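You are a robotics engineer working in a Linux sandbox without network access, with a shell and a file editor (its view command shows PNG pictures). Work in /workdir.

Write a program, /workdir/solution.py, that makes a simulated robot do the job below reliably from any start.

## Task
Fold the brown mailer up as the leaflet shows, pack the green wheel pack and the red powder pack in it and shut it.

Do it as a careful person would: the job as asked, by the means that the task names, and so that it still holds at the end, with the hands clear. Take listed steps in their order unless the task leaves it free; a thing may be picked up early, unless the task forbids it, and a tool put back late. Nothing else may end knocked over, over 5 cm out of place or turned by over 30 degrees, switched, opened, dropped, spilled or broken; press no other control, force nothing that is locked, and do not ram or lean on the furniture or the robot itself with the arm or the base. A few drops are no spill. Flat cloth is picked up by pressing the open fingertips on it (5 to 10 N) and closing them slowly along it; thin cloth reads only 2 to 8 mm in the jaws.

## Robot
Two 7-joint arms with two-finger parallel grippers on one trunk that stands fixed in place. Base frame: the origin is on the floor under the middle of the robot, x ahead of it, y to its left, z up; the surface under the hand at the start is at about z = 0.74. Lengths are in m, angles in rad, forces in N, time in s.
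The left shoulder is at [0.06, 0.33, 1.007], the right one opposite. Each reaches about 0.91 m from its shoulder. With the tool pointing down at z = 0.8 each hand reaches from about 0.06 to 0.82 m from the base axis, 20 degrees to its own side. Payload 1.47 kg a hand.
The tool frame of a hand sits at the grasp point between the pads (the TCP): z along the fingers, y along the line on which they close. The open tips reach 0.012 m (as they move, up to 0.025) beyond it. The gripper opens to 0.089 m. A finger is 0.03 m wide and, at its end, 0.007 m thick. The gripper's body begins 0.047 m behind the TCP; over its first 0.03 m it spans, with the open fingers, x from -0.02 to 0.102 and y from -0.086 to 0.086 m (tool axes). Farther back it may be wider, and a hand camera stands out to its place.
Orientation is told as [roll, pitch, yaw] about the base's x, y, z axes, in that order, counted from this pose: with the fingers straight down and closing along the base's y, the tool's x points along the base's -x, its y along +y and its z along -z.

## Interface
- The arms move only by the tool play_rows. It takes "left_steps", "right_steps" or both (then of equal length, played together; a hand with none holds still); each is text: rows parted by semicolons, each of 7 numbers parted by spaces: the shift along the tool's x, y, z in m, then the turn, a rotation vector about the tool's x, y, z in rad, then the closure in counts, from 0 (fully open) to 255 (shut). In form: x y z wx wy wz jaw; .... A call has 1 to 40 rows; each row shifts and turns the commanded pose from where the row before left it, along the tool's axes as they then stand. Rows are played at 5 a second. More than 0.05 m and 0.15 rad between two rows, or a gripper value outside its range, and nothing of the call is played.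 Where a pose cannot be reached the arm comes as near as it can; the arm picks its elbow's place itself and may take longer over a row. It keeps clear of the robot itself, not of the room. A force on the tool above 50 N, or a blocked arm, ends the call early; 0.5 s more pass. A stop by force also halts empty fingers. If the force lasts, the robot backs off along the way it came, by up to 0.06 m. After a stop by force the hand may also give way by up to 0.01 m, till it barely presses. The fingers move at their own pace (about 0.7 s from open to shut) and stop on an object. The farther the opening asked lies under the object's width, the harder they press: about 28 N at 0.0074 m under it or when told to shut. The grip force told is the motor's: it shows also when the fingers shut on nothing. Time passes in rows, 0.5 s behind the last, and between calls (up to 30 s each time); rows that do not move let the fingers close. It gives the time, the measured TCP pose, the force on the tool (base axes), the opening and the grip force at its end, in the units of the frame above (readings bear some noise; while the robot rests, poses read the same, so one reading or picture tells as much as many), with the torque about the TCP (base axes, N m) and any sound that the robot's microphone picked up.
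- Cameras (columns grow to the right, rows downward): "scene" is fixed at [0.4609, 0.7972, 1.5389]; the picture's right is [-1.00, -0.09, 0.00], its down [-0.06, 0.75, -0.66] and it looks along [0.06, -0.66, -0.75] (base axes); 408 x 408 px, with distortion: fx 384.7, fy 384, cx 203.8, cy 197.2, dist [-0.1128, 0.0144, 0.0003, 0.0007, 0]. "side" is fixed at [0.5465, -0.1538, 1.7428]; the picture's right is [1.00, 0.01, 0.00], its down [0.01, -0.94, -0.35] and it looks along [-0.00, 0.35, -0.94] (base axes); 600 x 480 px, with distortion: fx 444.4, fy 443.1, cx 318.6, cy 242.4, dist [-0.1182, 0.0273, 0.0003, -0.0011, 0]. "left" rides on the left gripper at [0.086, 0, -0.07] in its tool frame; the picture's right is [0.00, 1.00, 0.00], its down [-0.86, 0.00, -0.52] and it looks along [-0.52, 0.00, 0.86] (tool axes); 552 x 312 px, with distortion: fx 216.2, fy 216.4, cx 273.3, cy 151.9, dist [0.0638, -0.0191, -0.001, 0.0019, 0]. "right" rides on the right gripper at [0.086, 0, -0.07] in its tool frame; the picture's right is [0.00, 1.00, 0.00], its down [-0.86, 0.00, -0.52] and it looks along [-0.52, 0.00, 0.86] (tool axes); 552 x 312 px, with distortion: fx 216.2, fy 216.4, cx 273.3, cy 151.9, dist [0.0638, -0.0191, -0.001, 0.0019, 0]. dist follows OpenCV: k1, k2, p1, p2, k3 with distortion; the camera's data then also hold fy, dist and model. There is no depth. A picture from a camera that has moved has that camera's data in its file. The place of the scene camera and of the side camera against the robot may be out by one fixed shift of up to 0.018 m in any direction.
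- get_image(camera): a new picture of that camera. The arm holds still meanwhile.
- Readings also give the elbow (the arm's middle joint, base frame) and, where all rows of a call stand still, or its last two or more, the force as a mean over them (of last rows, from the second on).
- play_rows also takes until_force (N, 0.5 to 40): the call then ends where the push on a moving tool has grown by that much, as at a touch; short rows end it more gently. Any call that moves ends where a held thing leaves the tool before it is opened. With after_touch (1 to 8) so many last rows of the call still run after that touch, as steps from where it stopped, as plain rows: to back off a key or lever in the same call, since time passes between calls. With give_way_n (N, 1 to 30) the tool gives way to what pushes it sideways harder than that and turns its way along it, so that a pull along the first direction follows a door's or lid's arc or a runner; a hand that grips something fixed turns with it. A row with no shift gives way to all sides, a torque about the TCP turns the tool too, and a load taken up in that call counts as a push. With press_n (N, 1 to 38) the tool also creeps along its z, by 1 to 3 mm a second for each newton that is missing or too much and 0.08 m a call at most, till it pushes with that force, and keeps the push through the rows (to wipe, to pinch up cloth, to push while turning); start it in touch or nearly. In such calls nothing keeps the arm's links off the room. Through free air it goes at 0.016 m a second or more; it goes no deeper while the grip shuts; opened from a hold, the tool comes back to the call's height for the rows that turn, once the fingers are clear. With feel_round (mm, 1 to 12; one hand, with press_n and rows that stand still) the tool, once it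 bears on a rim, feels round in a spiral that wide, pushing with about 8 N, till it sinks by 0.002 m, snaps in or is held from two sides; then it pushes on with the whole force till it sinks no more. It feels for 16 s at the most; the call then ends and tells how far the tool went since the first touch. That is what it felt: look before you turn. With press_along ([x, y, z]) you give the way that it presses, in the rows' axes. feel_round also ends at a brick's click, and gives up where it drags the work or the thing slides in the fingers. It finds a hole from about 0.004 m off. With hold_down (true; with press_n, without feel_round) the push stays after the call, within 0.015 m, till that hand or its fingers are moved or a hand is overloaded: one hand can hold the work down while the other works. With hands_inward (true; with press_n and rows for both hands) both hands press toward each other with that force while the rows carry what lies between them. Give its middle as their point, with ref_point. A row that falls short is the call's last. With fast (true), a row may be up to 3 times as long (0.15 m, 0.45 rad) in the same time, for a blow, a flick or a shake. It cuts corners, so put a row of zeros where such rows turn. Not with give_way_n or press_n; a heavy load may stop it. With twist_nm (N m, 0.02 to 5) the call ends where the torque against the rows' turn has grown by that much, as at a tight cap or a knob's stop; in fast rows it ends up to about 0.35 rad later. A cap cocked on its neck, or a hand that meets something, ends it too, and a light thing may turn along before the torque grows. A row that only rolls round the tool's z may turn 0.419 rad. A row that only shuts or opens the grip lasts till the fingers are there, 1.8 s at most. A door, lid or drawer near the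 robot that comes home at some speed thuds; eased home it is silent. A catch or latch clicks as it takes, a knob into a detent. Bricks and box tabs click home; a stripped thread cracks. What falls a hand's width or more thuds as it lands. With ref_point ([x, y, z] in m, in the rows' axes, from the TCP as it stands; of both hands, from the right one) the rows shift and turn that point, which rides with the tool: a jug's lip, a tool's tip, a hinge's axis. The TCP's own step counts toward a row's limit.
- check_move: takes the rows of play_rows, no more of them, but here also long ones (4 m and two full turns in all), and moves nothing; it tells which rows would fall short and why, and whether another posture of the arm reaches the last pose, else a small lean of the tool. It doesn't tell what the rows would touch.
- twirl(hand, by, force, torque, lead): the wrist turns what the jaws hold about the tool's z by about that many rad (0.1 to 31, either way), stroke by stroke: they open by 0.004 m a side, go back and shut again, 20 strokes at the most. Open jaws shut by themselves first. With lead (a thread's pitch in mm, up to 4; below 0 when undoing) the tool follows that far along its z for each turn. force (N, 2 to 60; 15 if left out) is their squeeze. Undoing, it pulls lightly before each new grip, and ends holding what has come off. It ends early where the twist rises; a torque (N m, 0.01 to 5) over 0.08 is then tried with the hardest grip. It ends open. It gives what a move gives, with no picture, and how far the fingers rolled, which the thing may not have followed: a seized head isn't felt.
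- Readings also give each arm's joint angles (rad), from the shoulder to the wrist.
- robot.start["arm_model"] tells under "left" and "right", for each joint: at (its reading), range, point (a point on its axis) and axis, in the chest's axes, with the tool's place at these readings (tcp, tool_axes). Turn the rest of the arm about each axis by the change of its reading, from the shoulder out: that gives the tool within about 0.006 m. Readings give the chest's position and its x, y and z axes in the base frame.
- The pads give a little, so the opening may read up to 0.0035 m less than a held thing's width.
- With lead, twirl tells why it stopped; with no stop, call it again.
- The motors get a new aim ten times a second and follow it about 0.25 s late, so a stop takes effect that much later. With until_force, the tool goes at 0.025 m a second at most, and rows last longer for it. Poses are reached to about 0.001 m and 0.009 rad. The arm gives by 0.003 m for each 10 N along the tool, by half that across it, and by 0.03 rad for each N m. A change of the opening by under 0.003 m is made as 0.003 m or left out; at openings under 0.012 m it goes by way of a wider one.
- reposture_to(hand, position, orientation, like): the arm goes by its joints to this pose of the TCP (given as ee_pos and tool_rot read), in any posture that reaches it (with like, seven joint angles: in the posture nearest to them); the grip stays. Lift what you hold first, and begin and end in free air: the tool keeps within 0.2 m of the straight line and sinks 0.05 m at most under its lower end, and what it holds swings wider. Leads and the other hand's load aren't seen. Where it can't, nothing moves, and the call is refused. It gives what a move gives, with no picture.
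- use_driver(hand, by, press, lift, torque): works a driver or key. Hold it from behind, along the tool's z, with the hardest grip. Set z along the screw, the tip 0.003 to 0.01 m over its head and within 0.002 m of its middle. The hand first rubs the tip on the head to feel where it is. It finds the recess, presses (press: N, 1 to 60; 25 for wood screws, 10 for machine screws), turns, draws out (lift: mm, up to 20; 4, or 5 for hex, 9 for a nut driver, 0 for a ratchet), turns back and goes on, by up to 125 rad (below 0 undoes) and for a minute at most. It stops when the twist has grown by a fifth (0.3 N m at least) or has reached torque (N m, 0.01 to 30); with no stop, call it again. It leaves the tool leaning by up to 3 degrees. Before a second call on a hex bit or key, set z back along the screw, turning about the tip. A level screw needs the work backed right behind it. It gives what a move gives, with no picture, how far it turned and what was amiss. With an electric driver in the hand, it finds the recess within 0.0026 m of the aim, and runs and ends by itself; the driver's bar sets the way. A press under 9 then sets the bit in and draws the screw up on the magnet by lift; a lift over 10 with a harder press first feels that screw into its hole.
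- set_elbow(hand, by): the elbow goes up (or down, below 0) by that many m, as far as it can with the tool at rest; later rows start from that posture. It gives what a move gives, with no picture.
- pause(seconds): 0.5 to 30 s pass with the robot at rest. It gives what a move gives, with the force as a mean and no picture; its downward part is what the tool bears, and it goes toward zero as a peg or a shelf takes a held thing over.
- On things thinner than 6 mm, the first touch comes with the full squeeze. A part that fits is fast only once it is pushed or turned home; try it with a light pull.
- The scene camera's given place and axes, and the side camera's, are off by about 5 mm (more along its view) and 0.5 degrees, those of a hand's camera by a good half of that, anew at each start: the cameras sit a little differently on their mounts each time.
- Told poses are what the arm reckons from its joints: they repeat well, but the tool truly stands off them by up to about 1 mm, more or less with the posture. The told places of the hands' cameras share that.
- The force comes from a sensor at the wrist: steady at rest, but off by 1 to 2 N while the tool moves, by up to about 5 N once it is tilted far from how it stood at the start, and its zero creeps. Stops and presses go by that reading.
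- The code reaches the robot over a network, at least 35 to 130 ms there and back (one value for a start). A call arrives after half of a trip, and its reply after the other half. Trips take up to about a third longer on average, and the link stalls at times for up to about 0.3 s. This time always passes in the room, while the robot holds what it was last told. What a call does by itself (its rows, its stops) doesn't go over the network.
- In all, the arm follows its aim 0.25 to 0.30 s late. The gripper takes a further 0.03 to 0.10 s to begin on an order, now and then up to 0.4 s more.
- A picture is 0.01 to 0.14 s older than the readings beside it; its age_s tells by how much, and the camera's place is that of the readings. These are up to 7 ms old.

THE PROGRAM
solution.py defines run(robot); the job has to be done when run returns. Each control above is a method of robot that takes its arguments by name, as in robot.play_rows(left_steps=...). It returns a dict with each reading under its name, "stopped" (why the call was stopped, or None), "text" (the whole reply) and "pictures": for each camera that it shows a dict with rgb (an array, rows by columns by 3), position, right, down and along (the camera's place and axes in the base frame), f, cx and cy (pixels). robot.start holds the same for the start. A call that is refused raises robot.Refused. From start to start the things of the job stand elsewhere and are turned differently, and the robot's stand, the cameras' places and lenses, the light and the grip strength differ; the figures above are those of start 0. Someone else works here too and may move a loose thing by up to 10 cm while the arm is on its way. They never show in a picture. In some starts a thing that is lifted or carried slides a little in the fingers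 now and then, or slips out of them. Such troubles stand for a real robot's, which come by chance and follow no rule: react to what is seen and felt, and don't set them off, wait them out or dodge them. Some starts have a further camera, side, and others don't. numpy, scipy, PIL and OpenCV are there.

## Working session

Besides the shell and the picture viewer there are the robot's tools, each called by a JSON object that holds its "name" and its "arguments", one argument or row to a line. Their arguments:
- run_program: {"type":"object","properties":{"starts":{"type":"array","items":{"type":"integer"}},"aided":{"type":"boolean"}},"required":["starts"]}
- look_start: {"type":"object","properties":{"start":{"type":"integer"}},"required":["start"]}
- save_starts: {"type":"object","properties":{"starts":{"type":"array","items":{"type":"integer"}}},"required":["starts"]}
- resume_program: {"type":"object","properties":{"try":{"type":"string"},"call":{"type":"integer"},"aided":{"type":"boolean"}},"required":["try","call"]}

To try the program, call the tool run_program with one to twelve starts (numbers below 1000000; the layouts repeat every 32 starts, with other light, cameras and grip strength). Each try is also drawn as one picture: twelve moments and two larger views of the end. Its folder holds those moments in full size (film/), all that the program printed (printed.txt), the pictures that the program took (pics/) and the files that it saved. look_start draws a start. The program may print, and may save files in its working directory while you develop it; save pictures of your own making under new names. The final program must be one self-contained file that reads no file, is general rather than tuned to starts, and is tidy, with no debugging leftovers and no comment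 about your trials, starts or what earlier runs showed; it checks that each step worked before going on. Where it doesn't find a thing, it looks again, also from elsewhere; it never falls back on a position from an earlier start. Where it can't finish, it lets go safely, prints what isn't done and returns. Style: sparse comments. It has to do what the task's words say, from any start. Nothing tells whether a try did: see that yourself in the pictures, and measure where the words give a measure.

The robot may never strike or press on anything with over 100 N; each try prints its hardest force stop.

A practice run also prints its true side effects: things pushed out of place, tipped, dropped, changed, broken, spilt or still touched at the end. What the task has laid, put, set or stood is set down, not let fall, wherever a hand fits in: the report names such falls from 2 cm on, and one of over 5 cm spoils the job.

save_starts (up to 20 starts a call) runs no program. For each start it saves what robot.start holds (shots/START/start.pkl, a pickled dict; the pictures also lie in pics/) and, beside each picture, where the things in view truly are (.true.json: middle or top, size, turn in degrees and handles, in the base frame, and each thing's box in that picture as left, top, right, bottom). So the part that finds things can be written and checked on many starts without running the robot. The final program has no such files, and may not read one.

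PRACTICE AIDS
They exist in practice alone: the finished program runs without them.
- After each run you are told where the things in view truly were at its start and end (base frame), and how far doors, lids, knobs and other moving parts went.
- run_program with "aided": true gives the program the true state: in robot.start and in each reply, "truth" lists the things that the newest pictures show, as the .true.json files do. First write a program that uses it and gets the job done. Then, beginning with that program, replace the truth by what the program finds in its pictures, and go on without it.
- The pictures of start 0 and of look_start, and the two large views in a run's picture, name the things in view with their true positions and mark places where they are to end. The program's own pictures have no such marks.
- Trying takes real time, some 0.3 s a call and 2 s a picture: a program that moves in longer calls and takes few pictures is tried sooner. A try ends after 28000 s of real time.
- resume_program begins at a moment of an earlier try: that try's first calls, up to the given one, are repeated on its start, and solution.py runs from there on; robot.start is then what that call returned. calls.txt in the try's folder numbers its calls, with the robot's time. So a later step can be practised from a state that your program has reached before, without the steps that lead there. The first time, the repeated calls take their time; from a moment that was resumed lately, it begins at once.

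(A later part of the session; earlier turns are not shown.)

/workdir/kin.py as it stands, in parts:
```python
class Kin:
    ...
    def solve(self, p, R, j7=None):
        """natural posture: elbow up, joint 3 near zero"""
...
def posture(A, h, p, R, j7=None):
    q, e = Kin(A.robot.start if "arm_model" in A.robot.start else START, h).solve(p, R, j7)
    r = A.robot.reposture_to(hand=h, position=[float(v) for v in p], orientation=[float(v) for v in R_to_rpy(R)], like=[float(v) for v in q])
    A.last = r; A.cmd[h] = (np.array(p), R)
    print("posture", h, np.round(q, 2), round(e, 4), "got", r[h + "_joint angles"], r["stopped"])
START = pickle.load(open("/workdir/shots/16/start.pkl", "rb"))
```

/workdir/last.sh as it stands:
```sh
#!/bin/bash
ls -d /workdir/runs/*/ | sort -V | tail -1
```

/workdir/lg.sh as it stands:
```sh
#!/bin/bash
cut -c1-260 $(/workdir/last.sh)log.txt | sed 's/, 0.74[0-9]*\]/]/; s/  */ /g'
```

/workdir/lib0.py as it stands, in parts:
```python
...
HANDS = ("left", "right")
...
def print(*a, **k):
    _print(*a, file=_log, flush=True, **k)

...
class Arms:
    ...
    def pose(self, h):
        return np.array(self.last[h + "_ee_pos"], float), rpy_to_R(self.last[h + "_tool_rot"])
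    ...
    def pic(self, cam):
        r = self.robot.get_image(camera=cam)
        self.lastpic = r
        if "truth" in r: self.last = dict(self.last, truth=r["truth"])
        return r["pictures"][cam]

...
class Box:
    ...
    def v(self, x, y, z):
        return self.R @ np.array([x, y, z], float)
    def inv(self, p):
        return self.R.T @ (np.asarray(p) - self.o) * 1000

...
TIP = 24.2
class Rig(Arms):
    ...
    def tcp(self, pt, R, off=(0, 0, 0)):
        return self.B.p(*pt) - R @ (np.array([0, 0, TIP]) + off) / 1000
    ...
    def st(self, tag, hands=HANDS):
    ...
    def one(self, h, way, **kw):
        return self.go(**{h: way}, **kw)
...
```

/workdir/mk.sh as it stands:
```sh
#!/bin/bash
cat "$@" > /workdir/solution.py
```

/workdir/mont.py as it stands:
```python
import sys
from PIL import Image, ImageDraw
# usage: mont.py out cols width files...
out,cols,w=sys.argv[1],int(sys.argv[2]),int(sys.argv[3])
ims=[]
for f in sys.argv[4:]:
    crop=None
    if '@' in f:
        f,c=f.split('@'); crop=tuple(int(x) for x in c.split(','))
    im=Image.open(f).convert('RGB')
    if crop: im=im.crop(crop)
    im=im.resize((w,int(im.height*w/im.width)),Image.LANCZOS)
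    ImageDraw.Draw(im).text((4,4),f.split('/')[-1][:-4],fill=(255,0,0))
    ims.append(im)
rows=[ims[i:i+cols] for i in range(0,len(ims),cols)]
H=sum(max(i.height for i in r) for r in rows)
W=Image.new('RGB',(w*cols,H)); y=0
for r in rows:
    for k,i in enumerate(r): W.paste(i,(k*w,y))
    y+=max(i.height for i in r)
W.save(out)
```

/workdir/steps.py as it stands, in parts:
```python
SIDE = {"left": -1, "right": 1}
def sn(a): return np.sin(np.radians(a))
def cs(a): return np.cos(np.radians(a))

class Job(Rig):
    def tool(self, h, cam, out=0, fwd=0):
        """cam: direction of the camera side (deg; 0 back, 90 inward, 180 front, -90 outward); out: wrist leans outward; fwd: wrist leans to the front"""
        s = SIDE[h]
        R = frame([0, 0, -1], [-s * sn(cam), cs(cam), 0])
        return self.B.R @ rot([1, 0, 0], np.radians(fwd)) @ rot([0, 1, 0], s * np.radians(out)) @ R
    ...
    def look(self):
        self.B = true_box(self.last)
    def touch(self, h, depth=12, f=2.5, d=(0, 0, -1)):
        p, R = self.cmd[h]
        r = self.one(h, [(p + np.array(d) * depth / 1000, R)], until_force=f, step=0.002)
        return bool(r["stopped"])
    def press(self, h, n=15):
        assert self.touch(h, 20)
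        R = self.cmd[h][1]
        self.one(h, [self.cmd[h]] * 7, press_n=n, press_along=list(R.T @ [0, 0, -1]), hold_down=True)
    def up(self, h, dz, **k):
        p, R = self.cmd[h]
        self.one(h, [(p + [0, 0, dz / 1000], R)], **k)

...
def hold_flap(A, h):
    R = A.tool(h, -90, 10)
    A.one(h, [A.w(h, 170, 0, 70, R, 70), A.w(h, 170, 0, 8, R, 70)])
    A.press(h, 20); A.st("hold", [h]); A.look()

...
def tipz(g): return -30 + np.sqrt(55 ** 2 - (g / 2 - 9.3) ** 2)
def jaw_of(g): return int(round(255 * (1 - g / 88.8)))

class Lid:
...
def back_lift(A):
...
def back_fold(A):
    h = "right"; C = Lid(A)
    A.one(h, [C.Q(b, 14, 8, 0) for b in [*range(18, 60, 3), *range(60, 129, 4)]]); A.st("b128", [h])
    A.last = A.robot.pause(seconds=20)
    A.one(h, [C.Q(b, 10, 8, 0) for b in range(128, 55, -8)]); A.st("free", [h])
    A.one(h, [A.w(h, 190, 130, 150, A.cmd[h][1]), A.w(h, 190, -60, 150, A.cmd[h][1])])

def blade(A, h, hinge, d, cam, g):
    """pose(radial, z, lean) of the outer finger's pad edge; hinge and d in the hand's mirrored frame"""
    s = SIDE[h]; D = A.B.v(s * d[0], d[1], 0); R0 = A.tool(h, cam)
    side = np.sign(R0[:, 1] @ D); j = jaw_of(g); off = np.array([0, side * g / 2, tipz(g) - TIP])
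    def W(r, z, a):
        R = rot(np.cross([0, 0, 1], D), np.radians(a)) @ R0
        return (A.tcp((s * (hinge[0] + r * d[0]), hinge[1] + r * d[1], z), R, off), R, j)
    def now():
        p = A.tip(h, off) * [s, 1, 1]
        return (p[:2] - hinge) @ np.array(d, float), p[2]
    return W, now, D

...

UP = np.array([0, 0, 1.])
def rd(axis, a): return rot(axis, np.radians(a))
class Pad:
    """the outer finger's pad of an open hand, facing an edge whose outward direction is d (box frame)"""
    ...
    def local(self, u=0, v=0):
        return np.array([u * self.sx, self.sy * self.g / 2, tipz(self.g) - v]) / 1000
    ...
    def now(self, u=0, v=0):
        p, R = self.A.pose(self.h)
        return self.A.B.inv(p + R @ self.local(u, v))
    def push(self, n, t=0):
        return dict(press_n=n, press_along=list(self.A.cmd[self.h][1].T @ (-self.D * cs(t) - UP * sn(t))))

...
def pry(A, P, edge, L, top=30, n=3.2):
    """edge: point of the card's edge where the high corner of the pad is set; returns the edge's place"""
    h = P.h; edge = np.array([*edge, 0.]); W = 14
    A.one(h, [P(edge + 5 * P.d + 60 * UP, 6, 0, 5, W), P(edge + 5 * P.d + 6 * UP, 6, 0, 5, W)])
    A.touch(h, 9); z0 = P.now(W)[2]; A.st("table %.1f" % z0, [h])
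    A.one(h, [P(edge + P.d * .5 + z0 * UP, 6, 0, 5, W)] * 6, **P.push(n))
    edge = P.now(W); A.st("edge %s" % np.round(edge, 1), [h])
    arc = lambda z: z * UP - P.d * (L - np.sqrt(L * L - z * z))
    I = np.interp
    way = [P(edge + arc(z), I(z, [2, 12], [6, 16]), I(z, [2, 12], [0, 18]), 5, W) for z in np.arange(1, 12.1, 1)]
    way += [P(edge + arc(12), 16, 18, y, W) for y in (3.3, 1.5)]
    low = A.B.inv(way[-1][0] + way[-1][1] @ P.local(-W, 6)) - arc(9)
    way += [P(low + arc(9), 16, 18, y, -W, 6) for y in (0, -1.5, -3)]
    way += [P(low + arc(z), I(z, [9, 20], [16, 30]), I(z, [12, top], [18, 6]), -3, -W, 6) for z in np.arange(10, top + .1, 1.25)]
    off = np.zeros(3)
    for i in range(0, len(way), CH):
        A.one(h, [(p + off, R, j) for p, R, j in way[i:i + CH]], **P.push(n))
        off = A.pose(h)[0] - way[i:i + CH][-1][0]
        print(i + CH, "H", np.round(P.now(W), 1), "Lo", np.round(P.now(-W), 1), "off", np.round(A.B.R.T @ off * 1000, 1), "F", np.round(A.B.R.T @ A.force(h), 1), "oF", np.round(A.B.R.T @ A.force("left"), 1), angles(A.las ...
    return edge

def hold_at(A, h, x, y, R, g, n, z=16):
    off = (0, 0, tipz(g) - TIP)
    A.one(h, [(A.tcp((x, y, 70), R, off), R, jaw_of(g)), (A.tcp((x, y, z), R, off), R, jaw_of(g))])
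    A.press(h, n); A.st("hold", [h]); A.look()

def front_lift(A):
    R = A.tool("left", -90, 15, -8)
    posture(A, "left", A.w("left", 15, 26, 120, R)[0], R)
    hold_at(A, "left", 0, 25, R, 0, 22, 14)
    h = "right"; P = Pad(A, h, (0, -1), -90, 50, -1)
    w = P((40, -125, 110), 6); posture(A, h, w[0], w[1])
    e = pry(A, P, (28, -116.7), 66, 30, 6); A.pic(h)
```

```bash
cd /workdir; cat > model.py <<'E'

def mirrored(half):
    return half + [(-x, y) for x, y in half[::-1]]

def build_panels():
    """name: (parent, point on its crease, crease axis, outline); flat blank, mm"""
    notch = [(11 * cs(a), -116.7 + 10 * sn(a)) for a in (0, 30, 60)]
    corner = [(45.5 + 22 * cs(a), 257 + 22 * sn(a)) for a in (0, 22, 45, 68, 90)]
    T = {"floor": (None, (0, 0), (1, 0), mirrored([(83.3, -54), (83.3, 54)])),
         "front": ("floor", (0, -54), (-1, 0), mirrored([(81, -54), (81, -116.7)] + notch)),
         "back": ("floor", (0, 54), (1, 0), mirrored([(81, 54), (81, 117)])),
         "lid": ("back", (0, 117), (1, 0), mirrored([(72.5, 117), (72.5, 222)])),
         "tuck": ("lid", (0, 222), (1, 0), mirrored([(67.5, 222)] + corner))}
    ear = [(80, 58), (128, 58), (131.5, 61), (131.5, 98), (106, 112), (80, 114)]
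    parts = {"ear_front": ("front", 80, [(x, -y) for x, y in ear]), "ear_back": ("back", 80, ear),
             "wing": ("lid", 72, [(72, 120), (86, 125), (100, 135), (113, 149), (125, 165), (125, 195), (72, 214)]),
             "outer": ("floor", 83.3, [(83.3, -55), (146.3, -55), (146.3, 55), (83.3, 55)]),
             "top": ("outer", 146.3, [(146.3, -52), (153, -52), (153, 52), (146.3, 52)]),
             "inner": ("top", 153, [(153, -52), (215.3, -49), (215.3, 49), (153, 52)])}
    for s in (-1, 1):
        for name, (parent, x, outline) in parts.items():
            T[name, s] = ((parent, s) if parent in parts else parent, (s * x, 0), (0, -s), [(s * u, v) for u, v in outline])
    return T

PANELS = build_panels()

def panel_frames(folds):
    """place of each panel's flat coordinates in the box frame, for crease angles in degrees"""
    F = {}
    for name, (parent, c, axis, _) in PANELS.items():
        R, t = F[parent] if parent else (np.eye(3), np.array([0, 0, 1.5]))
        S = cv2.Rodrigues(np.array([*axis, 0.]) * np.radians(folds.get(name, 0)))[0]; c = np.array([*c, 0.])
        F[name] = (R @ S, t + R @ (c - S @ c))
    return F
E
cat > coll.py <<'E'
import os; os.chdir('/workdir')
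exec(open('lib0.py').read()); exec(open('kin.py').read()); exec(open('steps.py').read()); exec(open('model.py').read())
from scipy.spatial import cKDTree
def boxpts(lo, hi, d=4):
    g = [np.linspace(a, b, max(2, int(abs(b - a) / d) + 1)) for a, b in zip(lo, hi)]
    P = np.stack(np.meshgrid(*g), -1).reshape(-1, 3)
    return P[np.any((P == lo) | (P == hi), 1)]
def rod(a, b, r, hx, d=5):
    out = []
    for f in np.linspace(0, 1, max(2, int(np.linalg.norm(np.subtract(a, b)) / d))):
        c = np.array(a) * (1 - f) + np.array(b) * f
        out += [(x, c[0] + r * cs(t), c[1] + r * sn(t)) for x in (-hx, 0, hx) for t in range(0, 360, 45)]
    return np.array(out)
def gripper(g):
    t = tipz(g); G = {}
    for s in (-1, 1):
        m = np.array([1, s, 1])
        G["tip%+d" % s] = np.vstack([boxpts((-15, g / 2, t - 17), (15, g / 2 + 6, t), 2), boxpts((-15, g / 2, t - 36), (15, g / 2 + 9.5, t - 17), 3)]) * m
        G["link%+d" % s] = np.vstack([rod((g / 2 + 7, t - 40), (g / 2 + 26, t - 61), 7, 10), rod((g / 2 + 26, t - 61), (35, -91), 8, 12), rod((g / 2 + 11, t - 46), (20, -76), 7, 19)]) * m
    G["body"] = np.vstack([boxpts((-20, -30, -70), (20, 30, -47), 6), boxpts((-37, -48, -150), (37, 48, -70), 7), boxpts((-60, -15, -136), (-37, 15, -101), 6)])
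    G["wrist"] = np.array([(45 * cs(a), 45 * sn(a), z) for a in range(0, 360, 15) for z in range(-300, -149, 10)])
    G["cam"] = np.vstack([boxpts((70, -21, -88), (104, 21, -55), 5), np.linspace((37, 0, -150), (90, 0, -88), 15)])
    return G
def hand_pts(B, w):
    p, R, j = w; g = 88.8 * (1 - j / 255)
    return {k: (B.R.T @ ((p - B.o)[:, None] * 1000 + R @ v.T)).T for k, v in gripper(g).items()}
def pdist(P, R, t, poly):
    q = (P - t) @ R; poly = np.array(poly, np.float32)
    a = poly; b = np.roll(poly, -1, 0); d = b - a
    u = np.clip(((q[:, None, :2] - a) * d).sum(-1) / (d * d).sum(-1), 0, 1)
    e = np.linalg.norm(q[:, None, :2] - a - u[..., None] * d, axis=-1).min(1)
    cr = ((a[:, 1] > q[:, None, 1]) != (b[:, 1] > q[:, None, 1])) & (q[:, None, 0] < d[:, 0] * (q[:, None, 1] - a[:, 1]) / np.where(d[:, 1] == 0, 1e-9, d[:, 1]) + a[:, 0])
    e[cr.sum(1) % 2 == 1] = 0
    return np.hypot(e, q[:, 2]) - 1.5
def check(B, hands, folds, lim=8):
    F = panel_frames(folds); H = [hand_pts(B, w) for w in hands]; out = []
    for i, h in enumerate(H):
        for k, P in h.items():
            if P[:, 2].min() < lim and not k.startswith("tip"): out.append("%d%s-table %.0f" % (i, k, P[:, 2].min()))
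            for n, (R, t) in F.items():
                d = pdist(P, R, t, PANELS[n][3]).min()
                if d < lim: out.append("%d%s-%s %.0f" % (i, k, n if isinstance(n, str) else n[0] + "LR"[n[1] > 0], d))
    if len(H) == 2:
        for k, P in H[0].items():
            T = cKDTree(P)
            for l, Q in H[1].items():
                d = T.query(Q)[0].min()
                if d < 2 * lim: out.append("%s|%s %.0f" % (k, l, d))
    return out
def view(B, hands, folds, S=1.3):
    F = panel_frames(folds); ims = []
    for ax, o in (((0, 2), (260, 280)), ((1, 2), (200, 280)), ((0, 1), (260, 150))):
        im = np.full((int(300 * S), int((520 if ax[0] == 0 else 400) * S), 3), 255, np.uint8)
        pr = lambda P: np.int32(np.stack([(P[:, ax[0]] + o[0]) * S, (o[1] - P[:, ax[1]]) * S], 1))
        for w, c in zip(hands, ((200, 120, 0), (0, 0, 220))):
            for P in hand_pts(B, w).values():
                for u in pr(P): cv2.circle(im, tuple(map(int, u)), 0, c)
        for n, (R, t) in F.items():
            cv2.polylines(im, [pr(np.c_[PANELS[n][3], np.zeros(len(PANELS[n][3]))] @ R.T + t)], True, (0, 90, 0), 1, cv2.LINE_AA)
        ims.append(im)
    return np.hstack(ims)
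class Fake(Job):
    def __init__(self): self.B = Box(.48, 0, -np.pi / 2)
A = Fake()
KIN = {h: Kin(START, h) for h in HANDS}
def ikinfo(h, w):
    q, e = KIN[h].solve(w[0], w[1]); return "q%s e%.4f" % (np.round(q, 1), e)
E
cat > t2.py <<'E'
exec(open('/workdir/coll.py').read())
def earpose(A,h,sy,e,b=79,gap=0,lean=42,r=38,zc=22):
    s=SIDE[h]; R=A.tool(h,180,lean)
    u=np.array([0,sy*cs(b),sn(b)]); nrm=np.array([0,-sy*sn(b),cs(b)]); X=np.array([s,0,0.])
    d=X*cs(e)+nrm*sn(e); back=X*sn(e)-nrm*cs(e)
    c=np.array([s*80,sy*54,1.5])+u*zc+d*r+back*(1.5+gap)
    bt=R.T@A.B.v(*back)
    off=np.array([-15*np.clip(bt[0]*4,-1,1),-6*np.clip(bt[1]*4,-1,1),0])
    return A.tcp(c,R,off),R,255
ims=[]
hold=A.w("left",35,0,3,A.tool("left",-90,15))
for sy,n in ((1,"ear_back"),(-1,"ear_front")):
  for e in (0,20,45,70,90,110,130,150):
    w=earpose(A,"right",sy,e); f={"front":79,"back":79,"lid":1,(n,1):e}
    if sy<0: f["ear_back",1]=80
    print(sy,e,check(A.B,[hold,w],f), ikinfo("right",w) if e in(0,150) else "")
    if e in (0,150): ims.append(view(A.B,[hold,w],f,1))
cv2.imwrite('v/a.png',np.vstack(ims))
E
python3 t2.py
```

```text
1 0 ['0tip-1-floor -1', '0tip+1-floor -1', '1tip-1-ear_backR -1', '1tip+1-ear_backR -1', '1link+1-ear_backR 7'] q[0.1 0.5 0.  2.  1.1 0.8 2.4] e0.0000
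1 20 ['0tip-1-floor -1', '0tip+1-floor -1', '1tip-1-ear_backR 2', '1tip+1-ear_backR -0'] 
1 45 ['0tip-1-floor -1', '0tip+1-floor -1', '1tip-1-ear_backR 4', '1tip+1-ear_backR -0'] 
1 70 ['0tip-1-floor -1', '0tip+1-floor -1', '1tip-1-ear_backR 4', '1tip+1-ear_backR -0', '1body-wingR 1'] 
1 90 ['0tip-1-floor -1', '0tip+1-floor -1', '1tip-1-ear_backR 4', '1tip+1-ear_backR -0'] 
1 110 ['0tip-1-floor -1', '0tip+1-floor -1', '1tip-1-ear_backR 4', '1tip+1-ear_backR -0'] 
1 130 ['0tip-1-floor -1', '0tip+1-floor -1', '1tip-1-ear_backR 3', '1tip+1-ear_backR -0'] 
1 150 ['0tip-1-floor -1', '0tip+1-floor -1', '1tip-1-ear_backR 2', '1tip+1-ear_backR -0', '1body-wingR -0'] q[0.3 0.4 0.  2.2 1.3 0.7 2.4] e0.0000
-1 0 ['0tip-1-floor -1', '0tip+1-floor -1', '1tip-1-ear_frontR -1', '1tip+1-ear_frontR -1', '1link+1-ear_frontR 7'] q[ 0.3  0.2 -0.   2.6  1.3  0.7  2.2] e0.0000
-1 20 ['0tip-1-floor -1', '0tip+1-floor -1', '1tip-1-ear_frontR 2', '1tip+1-ear_frontR -0'] 
-1 45 ['0tip-1-floor -1', '0tip+1-floor -1', '1tip-1-ear_frontR 4', '1tip+1-ear_frontR -0'] 
-1 70 ['0tip-1-floor -1', '0tip+1-floor -1', '1tip-1-ear_frontR 4', '1tip+1-ear_frontR -0'] 
-1 90 ['0tip-1-floor -1', '0tip+1-floor -1', '1tip-1-ear_frontR 4', '1tip+1-ear_frontR -0'] 
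-1 110 ['0tip-1-floor -1', '0tip+1-floor -1', '1tip-1-ear_frontR 4', '1tip-1-ear_backR -0', '1tip+1-ear_frontR -0', '1tip+1-ear_backR 2', '1link+1-ear_backR 7'] 
-1 130 ['0tip-1-floor -1', '0tip+1-floor -1', '1tip-1-ear_frontR 3', '1tip-1-ear_backR 7', '1link-1-ear_backR 6', '1tip+1-ear_frontR -0'] 
-1 150 ['0tip-1-floor -1', '0tip+1-floor -1', '1tip-1-ear_frontR 2', '1tip+1-ear_frontR -0'] q[0.4 0.3 0.  2.3 1.4 0.7 2.3] e0.0000
```

View /workdir/v/a.png

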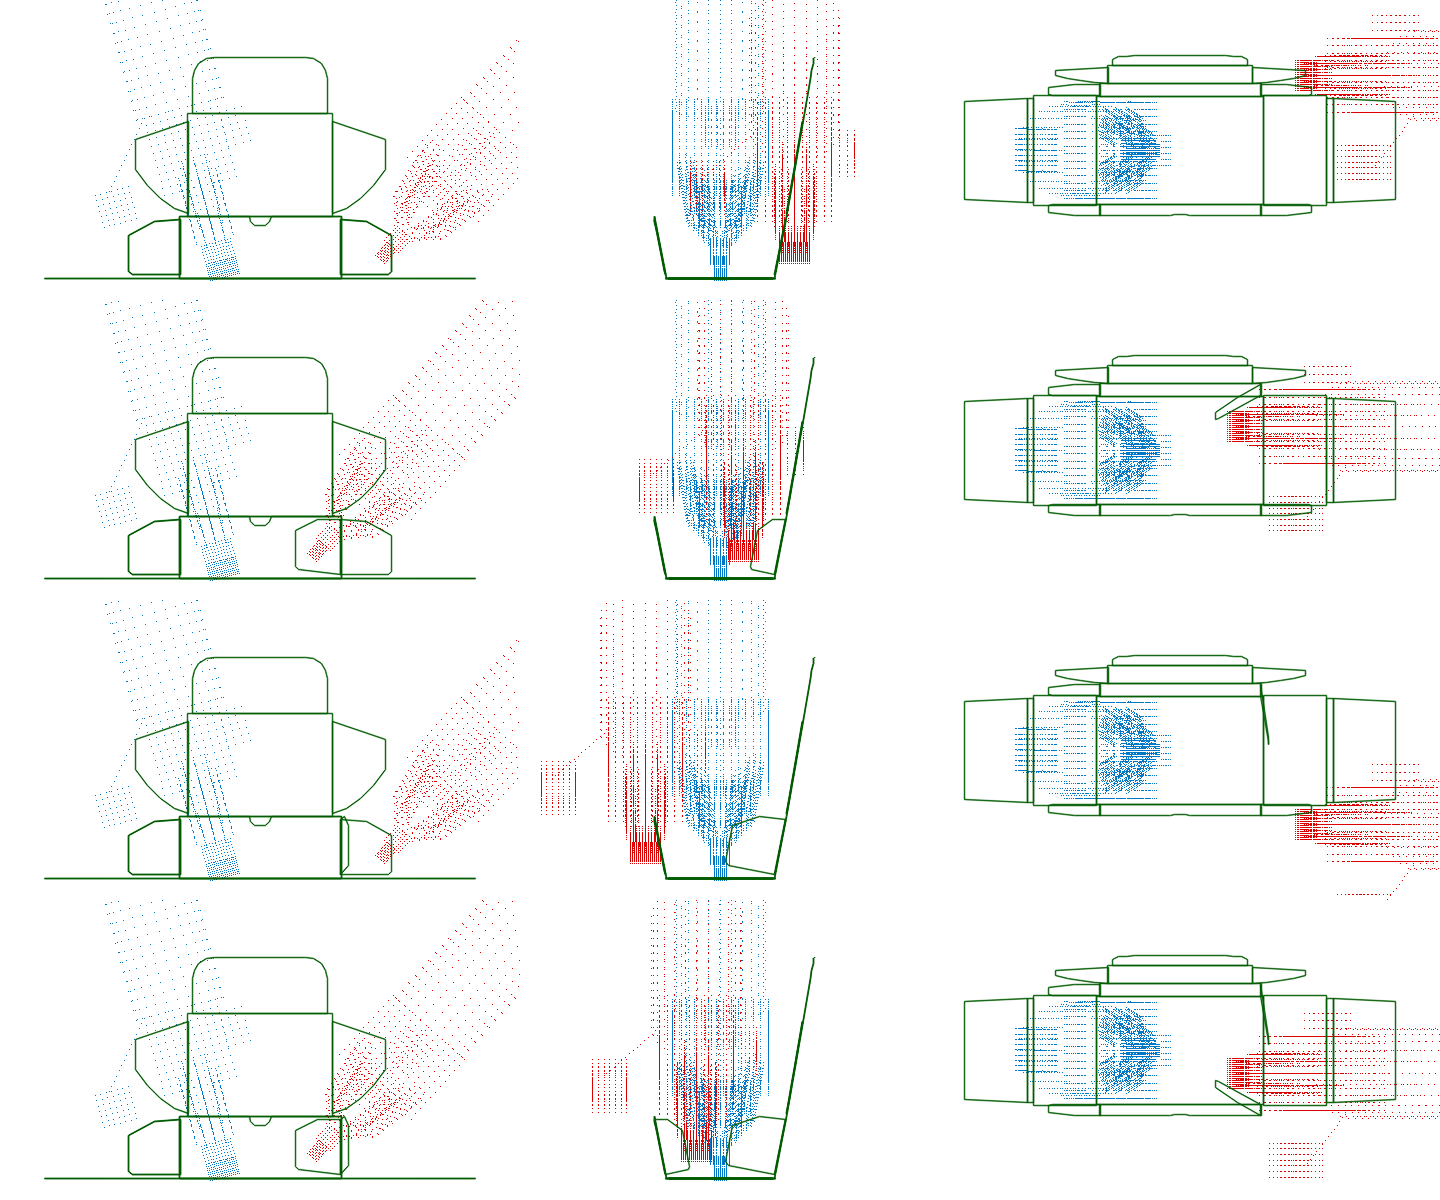

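```bash
cd /workdir; python3 - <<'E'
s=open('steps.py').read()
i=s.index('def blade(A'); j=s.index('UP = np.array')
s=s[:i]+s[j:]
i=s.index('CH = 4')
s=s[:i]+'''I = np.interp
def pry(A, P, edge, L, top=28, n=5.5):
    """edge: point of the card's edge where the high corner of the pad is set"""
    h = P.h; edge = np.array([*edge, 0.]); W = 14
    A.one(h, [P(edge + 5 * P.d + 60 * UP, 6, 0, 5, W), P(edge + 5 * P.d + 6 * UP, 6, 0, 5, W)])
    A.touch(h, 9); z0 = P.now(W)[2]; A.st("table %.1f" % z0, [h])
    A.one(h, [P(edge + P.d * .5 + z0 * UP, 6, 0, 5, W)] * 5, **P.push(n * .8))
    edge = P.now(W); A.st("edge %s" % np.round(edge, 1), [h])
    arc = lambda z: z * UP - P.d * (L - np.sqrt(L * L - z * z))
    way = [P(edge + arc(z), I(z, [2, 13], [6, 16]), I(z, [2, 13], [0, 18]), 5, W) for z in np.linspace(1.3, 13, 10)]
    way += [P(edge + arc(13), 16, 18, y, W) for y in (3.3, 1.5)]
    low = A.B.inv(way[-1][0] + way[-1][1] @ P.local(-W, 6)) - arc(9)
    way += [P(low + arc(9), 16, 18, y, -W, 6) for y in (-.7, -3)]
    way += [P(low + arc(z), I(z, [9, 20], [16, 30]), I(z, [12, top], [18, 6]), -3, -W, 6) for z in np.arange(10.4, top + .1, 1.45)]
    A.one(h, way[:18], **P.push(n)); A.st("over", [h])
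    off = A.pose(h)[0] - way[17][0]
    A.one(h, [(p + off, R, j) for p, R, j in way[18:]], **P.push(n * .7, 10)); A.st("pried", [h])

def hold_at(A, h, x, y, R, g, n, z=14):
    off = (0, 0, tipz(g) - TIP)
    A.one(h, [(A.tcp((x, y, 80), R, off), R, jaw_of(g)), (A.tcp((x, y, z), R, off), R, jaw_of(g))])
    A.press(h, n); A.st("hold", [h]); A.look()

def front_wall(A, dwell=20):
    R = A.tool("left", -90, 18, -5)
    posture(A, "left", A.w("left", 15, 26, 120, R)[0], R)
    hold_at(A, "left", -5, 15, R, 0, 22)
    h = "right"; P = Pad(A, h, (0, -1), -90, 50, -1); L = 62.7
    w = P((40, -125, 110), 6); posture(A, h, w[0], w[1])
    pry(A, P, (28, -116.7), 66)
    A.look(); P = Pad(A, h, (0, -1), -90, 50, -1)
    def at(t):
        x = I(t, [30, 90], [43, 58])
        if t <= 60: return P((x, -54 - L * cs(t) - 1.5 * sn(t), 1.5 + L * sn(t) - 1.5 * cs(t)), 30, v=I(t, [30, 45], [6, 9]))
        return P((x, -54 - 53.7 * cs(t) - 1.5 * sn(t), 1.5 + 53.7 * sn(t) - 1.5 * cs(t)), 30)
    A.one(h, [at(t) for t in [*range(30, 60, 3), *range(60, 130, 6), 131, 135, 138, 141]]); A.st("f141", [h])
    A.last = A.robot.pause(seconds=dwell)
    A.one(h, [at(t) for t in range(135, 69, -10)] + [P((58, -85, 100), 15)]); A.st("free", [h])

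def ear_pose(A, h, sy, e, b=79, gap=0):
    s = SIDE[h]
    R = A.tool(h, 180, I(e, [50, 110], [46, 25]), I(e, [30, 90], [0, 10])) if sy > 0 else A.tool(h, 180, 25, 0)
    r = I(e, [40, 100, 120, 150], [40, 26, 26, 34])
    u = np.array([0, sy * cs(b), sn(b)]); nrm = np.array([0, -sy * sn(b), cs(b)]); X = np.array([s, 0, 0.])
    d = X * cs(e) + nrm * sn(e); back = X * sn(e) - nrm * cs(e)
    c = np.array([s * 80, sy * 54, 1.5]) + u * 22 + d * r + back * (1.5 + gap)
    bt = R.T @ A.B.v(*back)
    return A.tcp(c, R, [-15 * np.clip(bt[0] * 4, -1, 1), -6 * np.clip(bt[1] * 4, -1, 1), 0]), R, 255

def ears(A, h, top=150, dwell=10):
    s = SIDE[h]
    for sy in (1, -1):
        p, R, _ = ear_pose(A, h, sy, 0, gap=14)
        out = A.B.v(s * .06, 0, .06)
        if sy > 0: posture(A, h, p + out + [0, 0, .03], R)
        A.one(h, [(p + out, R, 255), (p, R, 255)])
        A.one(h, [ear_pose(A, h, sy, e) for e in range(0, top + 1, 6)]); A.st("e%d" % top, [h]); A.pic(h)
        A.last = A.robot.pause(seconds=dwell)
        A.one(h, [ear_pose(A, h, sy, e) for e in range(top - 10, 55, -12)])
        p, R, _ = A.cmd[h] + (0,)
        A.one(h, [(p + A.B.v(s * .05, 0, .06), R)]); A.pic(h); A.st("free", [h])
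'''
open('steps.py','w').write(s)
E
cat > exp/e16.py <<'E'
def run(robot):
    A = Job(robot); A.look()
    front_wall(A)
    A.look(); back_lift(A)
    A.up("left", 80); hold_flap(A, "left")
    back_fold(A)
    A.up("left", 90)
    hold_at(A, "left", -35, 0, A.tool("left", -90, 15), 0, 20)
    ears(A, "right")
E
cat > t2.py <<'E'
exec(open('/workdir/coll.py').read())
hold=A.w("left",35,0,3,A.tool("left",-90,15))
for sy,n in ((1,"ear_back"),(-1,"ear_front")):
  for e in (0,20,45,70,90,110,130,150):
    w=ear_pose(A,"right",sy,e); f={"front":79,"back":79,"lid":1,(n,1):e}
    if sy<0: f["ear_back",1]=80
    print(sy,e,[c for c in check(A.B,[hold,w],f) if 'floor' not in c and not ('tip' in c and n in c)], ikinfo("right",w) if e in(0,150) else "")
E
python3 t2.py; ./mk.sh lib0.py kin.py steps.py exp/e16.py
```

```text
1 0 [] q[0.1 0.5 0.  2.  1.2 0.9 2.3] e0.0000
1 20 [] 
1 45 [] 
1 70 ['1body-wingR 7'] 
1 90 [] 
1 110 [] 
1 130 [] 
1 150 [] q[0.5 0.3 0.  2.3 1.1 0.3 2.6] e0.0001
-1 0 ['1link+1-ear_frontR 7'] q[ 0.4  0.1 -0.   2.6  1.   0.5  2.7] e0.0000
-1 20 [] 
-1 45 [] 
-1 70 [] 
-1 90 [] 
-1 110 [] 
-1 130 [] 
-1 150 [] q[ 0.5  0.3 -0.   2.3  0.9  0.5  2.8] e0.0000
```

{"name": "resume_program", "arguments": {
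  "try": "025_start4",
  "call": 8,
  "aided": true
}}

```text
start 4: the program ran to its end; ended at 194 s after 51 calls; force stops 0; side effects: ml box is still touched; picture: runs/033_start4/film.png
truly, at the start (base frame, m): brown mailer middle [0.547, 0.012, 0.741], turned -104.0 degrees; green wheel pack middle [0.6, 0.312, 0.75], turned -20.0 degrees; brown mailer inside top [0.551, 0.011, 0.743], turned -104.0 degrees; red powder pack middle [0.57, -0.27, 0.749], turned 171.0 degrees; brown mailer left front ear middle [0.492, 0.133, 0.741], turned to -0.0 degrees (shut 90.0, open 0.0); brown mailer left inner wall middle [0.593, 0.19, 0.741], turned to 0.0 degrees (shut 90.0, open 0.0); brown mailer left wall top middle [0.584, 0.157, 0.741], turned to 0.0 degrees (shut 90.0, open 0.0); brown mailer left outer wall middle [0.576, 0.123, 0.741], turned to -0.0 degrees (shut 90.0, open 0.0); brown mailer front wall middle [0.465, 0.033, 0.741], turned to 0.0 degrees (shut 90.0, open 0.0); brown mailer left back ear middle [0.655, 0.092, 0.741], turned to 0.0 degrees (shut 90.0, open 0.0); brown mailer right front ear middle [0.44, -0.068, 0.741], turned to -0.0 degrees (shut 90.0, open 0.0); brown mailer right inner wall middle [0.502, -0.166, 0.741], turned to 0.0 degrees (shut 90.0, open 0.0); brown mailer right wall top middle [0.51, -0.133, 0.741], turned to 0.0 degrees (shut 90.0, open 0.0); brown mailer right outer wall middle [0.519, -0.099, 0.741], turned to -0.0 degrees (shut 90.0, open 0.0); brown mailer back wall middle [0.63, -0.009, 0.741], turned to -0.0 degrees (shut 90.0, open 0.0); brown mailer left lid wing middle [0.735, 0.062, 0.741], turned to 0.0 degrees (shut 90.0, open 0.0)
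truly, at the end (base frame, m): brown mailer middle [0.503, -0.004, 0.741], turned -85.0 degrees; green wheel pack middle [0.6, 0.312, 0.75], turned -20.0 degrees; brown mailer inside top [0.507, -0.003, 0.743], turned -85.0 degrees; red powder pack middle [0.57, -0.27, 0.749], turned 171.0 degrees; brown mailer back wall middle [0.567, 0.002, 0.771], turned to 71.2 degrees (shut 90.0, open 0.0); brown mailer front wall middle [0.438, -0.009, 0.771], turned to 69.0 degrees (shut 90.0, open 0.0); brown mailer left outer wall middle [0.493, 0.111, 0.742], turned to 0.4 degrees (shut 90.0, open 0.0); brown mailer left back ear middle [0.557, 0.105, 0.77], turned to -1.3 degrees (shut 90.0, open 0.0); brown mailer left front ear middle [0.429, 0.094, 0.769], turned to -1.1 degrees (shut 90.0, open 0.0); brown mailer left wall top middle [0.489, 0.146, 0.742], turned to -0.5 degrees (shut 90.0, open 0.0); brown mailer right front ear middle [0.467, -0.085, 0.778], turned to 94.7 degrees (shut 90.0, open 0.0); brown mailer right wall top middle [0.516, -0.153, 0.742], turned to 0.0 degrees (shut 90.0, open 0.0); brown mailer right inner wall middle [0.519, -0.187, 0.742], turned to -0.0 degrees (shut 90.0, open 0.0); brown mailer lid middle [0.593, 0.004, 0.851], turned to 0.8 degrees (shut 90.0, open 0.0); brown mailer right back ear middle [0.552, -0.085, 0.777], turned to 76.7 degrees (shut 90.0, open 0.0); brown mailer left lid wing middle [0.584, 0.099, 0.851], turned to 0.0 degrees (shut 90.0, open 0.0)
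truly, parts that move: brown mailer left front ear turns from 90 (shut) to 0 (open) degrees: -0 at the start, -2.9 to -0 on the way, -1.1 at the end; brown mailer left inner wall turns from 90 (shut) to 0 (open) degrees: 0 at the start, 0 to 0.6 on the way, 0.5 at the end; brown mailer left wall top turns from 90 (shut) to 0 (open) degrees: 0 at the start, -0.5 to 0 on the way, -0.5 at the end; brown mailer left outer wall turns from 90 (shut) to 0 (open) degrees: -0 at the start, -0 to 0.4 on the way, 0.4 at the end; brown mailer front wall turns from 90 (shut) to 0 (open) degrees: 0 at the start, -0.1 to 136 on the way, 69 at the end; brown mailer left back ear turns from 90 (shut) to 0 (open) degrees: 0 at the start, -1.8 to 0 on the way, -1.3 at the end; brown mailer right front ear turns from 90 (shut) to 0 (open) degrees: -0 at the start, -2.9 to 160.1 on the way, 94.7 at the end; brown mailer right inner wall turns from 90 (shut) to 0 (open) degrees: 0 at the start, 0 to 0 on the way, -0 at the end
```

```bash
cd /workdir; ./lg.sh
```

```text
posture left [0.49 0.32 0. 1.92 0.42 0.89 1.78] 0.0 got [0.471, 0.323, 0.021, 1.911, 0.408, 0.89, 1.789] None
hold t=29 l[-4.7 16. 7. ] F[-5.2 -8.1 22.4] oF[ 0. -0.4 0. ] | M[0.487, -0.002] y-92.0 t0 
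posture right [ 0.76 -0.03 -0. 2.38 -0.11 0.72 2.46] 0.0 got [0.642, -0.028, 0.122, 2.379, -0.115, 0.724, 2.457] None
table 0.7 t=37 r[ 43.7 -97.4 1.8] F[-0.2 -0.2 0.1] w50.3 oF[-4.4 -7.1 21.8] | M[0.487, -0.002] y-92.0 t0 
edge [ 28.3 -114.1 0.7] t=38 r[ 44.3 -90.3 1.8] F[ 0.6 -3.4 0.8] w51.1 oF[-3.9 -5.4 22.1] | M[0.489, -0.002] y-92.0 t0 
over t=43 r[ 41.4 -83.7 22.5] F[ 1.6 -5.1 -1.4] w51.5 oF[-1.6 -0.7 21.5] | M[0.493, -0.004] y-90.0 t0 F=12
pried t=45 r[ 42.2 -77.4 36.5] F[ 1.8 -2.4 -2.9] w50.7 oF[-1.2 0.5 21.8] | M[0.495, -0.005] y-89.0 t0 F=25
f141 t=51 r[56.9 9.3 50.8] F[-0.8 -2.3 3.2] ERR3.2 w50.7 oF[ 0.6 2.9 21.1] | M[0.496, -0.006] y-88.0 t0 F=136 lfe=-2 rfe=-2
free t=74 r[ 57. -61.1 106.4] F[ 0.1 -0.5 0.6] w50.3 oF[ 0.1 2.8 21.9] | M[0.496, -0.006] y-88.0 t0 F=81 lfe=-1 rfe=-1
posture right [ 0.32 0.71 -0.01 1.27 0. 1.16 0.45] 0.0 got [0.316, 0.709, -0.009, 1.271, 0.01, 1.162, 0.447] None
table t=82 r[ 87.7 230.8 0.1] F[-0.3 -0.2 0.2] oF[ 0.4 2.4 21.6] | M[0.496, -0.005] y-88.0 t0 F=81 lfe=-1 rfe=-1
edge t=84 r[ 87.1 226.3 0.5] F[1.1 3.6 0.1] oF[-0. 1.7 22.1] | M[0.496, -0.005] y-88.0 t0 F=81 lfe=-1 rfe=-1
lid4 t=86 r[ 87.2 224.8 16.7] F[0.6 4.2 0. ] oF[-0.3 1.4 22.6] | M[0.496, -0.005] y-88.0 t0 F=81 B=4 LID=3 lfe=-1 rfe=-1 rw=-1
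lid8 t=88 r[ 86.6 221.2 28.1] F[1.3 4.9 0.1] oF[ 0.1 1.4 21.8] | M[0.496, -0.005] y-88.0 t0 F=81 B=8 LID=6 lfe=-1 rfe=-1 rw=-1
walk t=90 r[ 90.1 220.6 28.9] F[ 0.6 3.6 -0.2] oF[-0.8 0.8 23.2] | M[0.495, -0.005] y-88.0 t0 F=81 B=8 LID=7 lfe=-1 rfe=-1 rw=1
b66 t=97 r[ 84.6 103.6 141.5] F[0.6 1.5 0.3] ERR1.7 oF[-0.5 0.8 22.4] | M[0.495, -0.005] y-89.0 t0 F=81 B=70 LID=10 lfe=-1 rfe=-1 rw=3
free t=99 r[ 87.4 210. 48.9] F[-0.3 0.2 -0.1] oF[-0.4 0.8 22.3] | M[0.495, -0.005] y-89.0 t0 F=81 B=28 LID=1 lfe=-1 rfe=-1 rw=1
hold t=105 l[-171.4 1. -0.4] F[-2.7 -4.6 19.9] w67.9 oF[0.2 0.1 0.3] | M[0.495, -0.005] y-89.0 t0 F=81 B=28 lfe=-1 rw=1
b128 t=112 r[ 84.9 -46.8 97. ] F[0.2 1.3 0.7] oF[-2.6 -4.4 20. ] | M[0.494, -0.005] y-89.0 t0 B~136 LID=10 lfe=-1 rfe=-1 lbe=-1 rbe=-1 li=1 rw=3
free t=136 r[ 84.6 140.7 127.1] F[-0.1 0.2 0.2] oF[-2.3 -4.5 20.2] | M[0.494, -0.005] y-89.0 t0 F=81 B=78 LID=1 lfe=-1 lbe=-1 rbe=-1 li=1 rw=2
 >> ['stopped in row 3 (left hand): the held thing left the tool; the commanded pose is now the measured one']
hold t=145 l[-33.9 2.5 6.4] F[-3.4 -4.5 20.5] oF[-0.2 -0.1 0.5] | M[0.496, -0.006] y-89.0 t0 F=81 B=77 LID=1 lfe=-1 rfe=-1 lbe=-1 rbe=-1
posture right [-0.04 0.43 -0. 1.91 0.94 1.1 2.5 ] 0.0 got [-0.054, 0.429, 0.009, 1.911, 0.934, 1.1, 2.503] None
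e150 t=157 r[57.9 26.1 22.6] F[2.7 0.1 1.3] ERR1.7 oF[-5.2 -1.7 19.4] | M[0.502, -0.003] y-86.0 t0 F=81 B=71 lfe=-1 rfe=-1 lbe=-1 rbe=129 rw=68
free t=171 r[155.6 43.7 85.7] F[-0.4 0.6 0.1] oF[-5.1 -1.5 19.2] | M[0.502, -0.004] y-85.0 t0 F=81 B=71 LID=1 lfe=-1 lbe=-1 rbe=77 rw=38
e150 t=180 r[ 56.8 -25. 24.8] F[0.5 1.1 0.5] oF[-4.7 -0.4 18.9] | M[0.503, -0.003] y-85.0 t0 F=70 B=71 LID=1 lfe=-1 rfe=160 lbe=-1 rbe=77
free t=194 r[157. -44.3 86.6] F[0.3 0.3 0.5] oF[-4.9 -0.4 18.7] | M[0.503, -0.004] y-85.0 t0 F=69 B=71 LID=1 lfe=-1 rfe=95 lbe=-1 rbe=77
```

```bash
cd /workdir; R=$(./last.sh); ls $R/pics $R/film; python3 mont.py v/a.png 2 800 $(ls $R/pics/*right.png | tail -4) $R/film/09* $R/film/11*; tail -22 $R/calls.txt | tr '\n' ';'
```

```text
/workdir/runs/033_start4//film:
00_19s.png
01_33s.png
02_45s.png
03_51s.png
04_78s.png
05_90s.png
06_102s.png
07_133s.png
08_149s.png
09_157s.png
10_180s.png
11_194s.png

/workdir/runs/033_start4//pics:
036_right.json
036_right.png
069_right.json
069_right.png
074_right.json
074_right.png
078_right.json
078_right.png
083_right.json
083_right.png
38 132.9 s pause;39 135.6 s play_rows;40 137.9 s play_rows;41 139.0 s play_rows;42 140.8 s play_rows;43 142.6 s play_rows;44 144.8 s play_rows;45 148.7 s reposture_to;46 150.9 s play_rows;47 156.7 s play_rows;48 156.8 s get_image;49 167.4 s pause;50 170.4 s play_rows;51 171.4 s play_rows;52 171.4 s get_image;53 174.2 s play_rows;54 180.1 s play_rows;55 180.1 s get_image;56 190.7 s pause;57 192.9 s play_rows;58 193.9 s play_rows;59 194.0 s get_image;
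```

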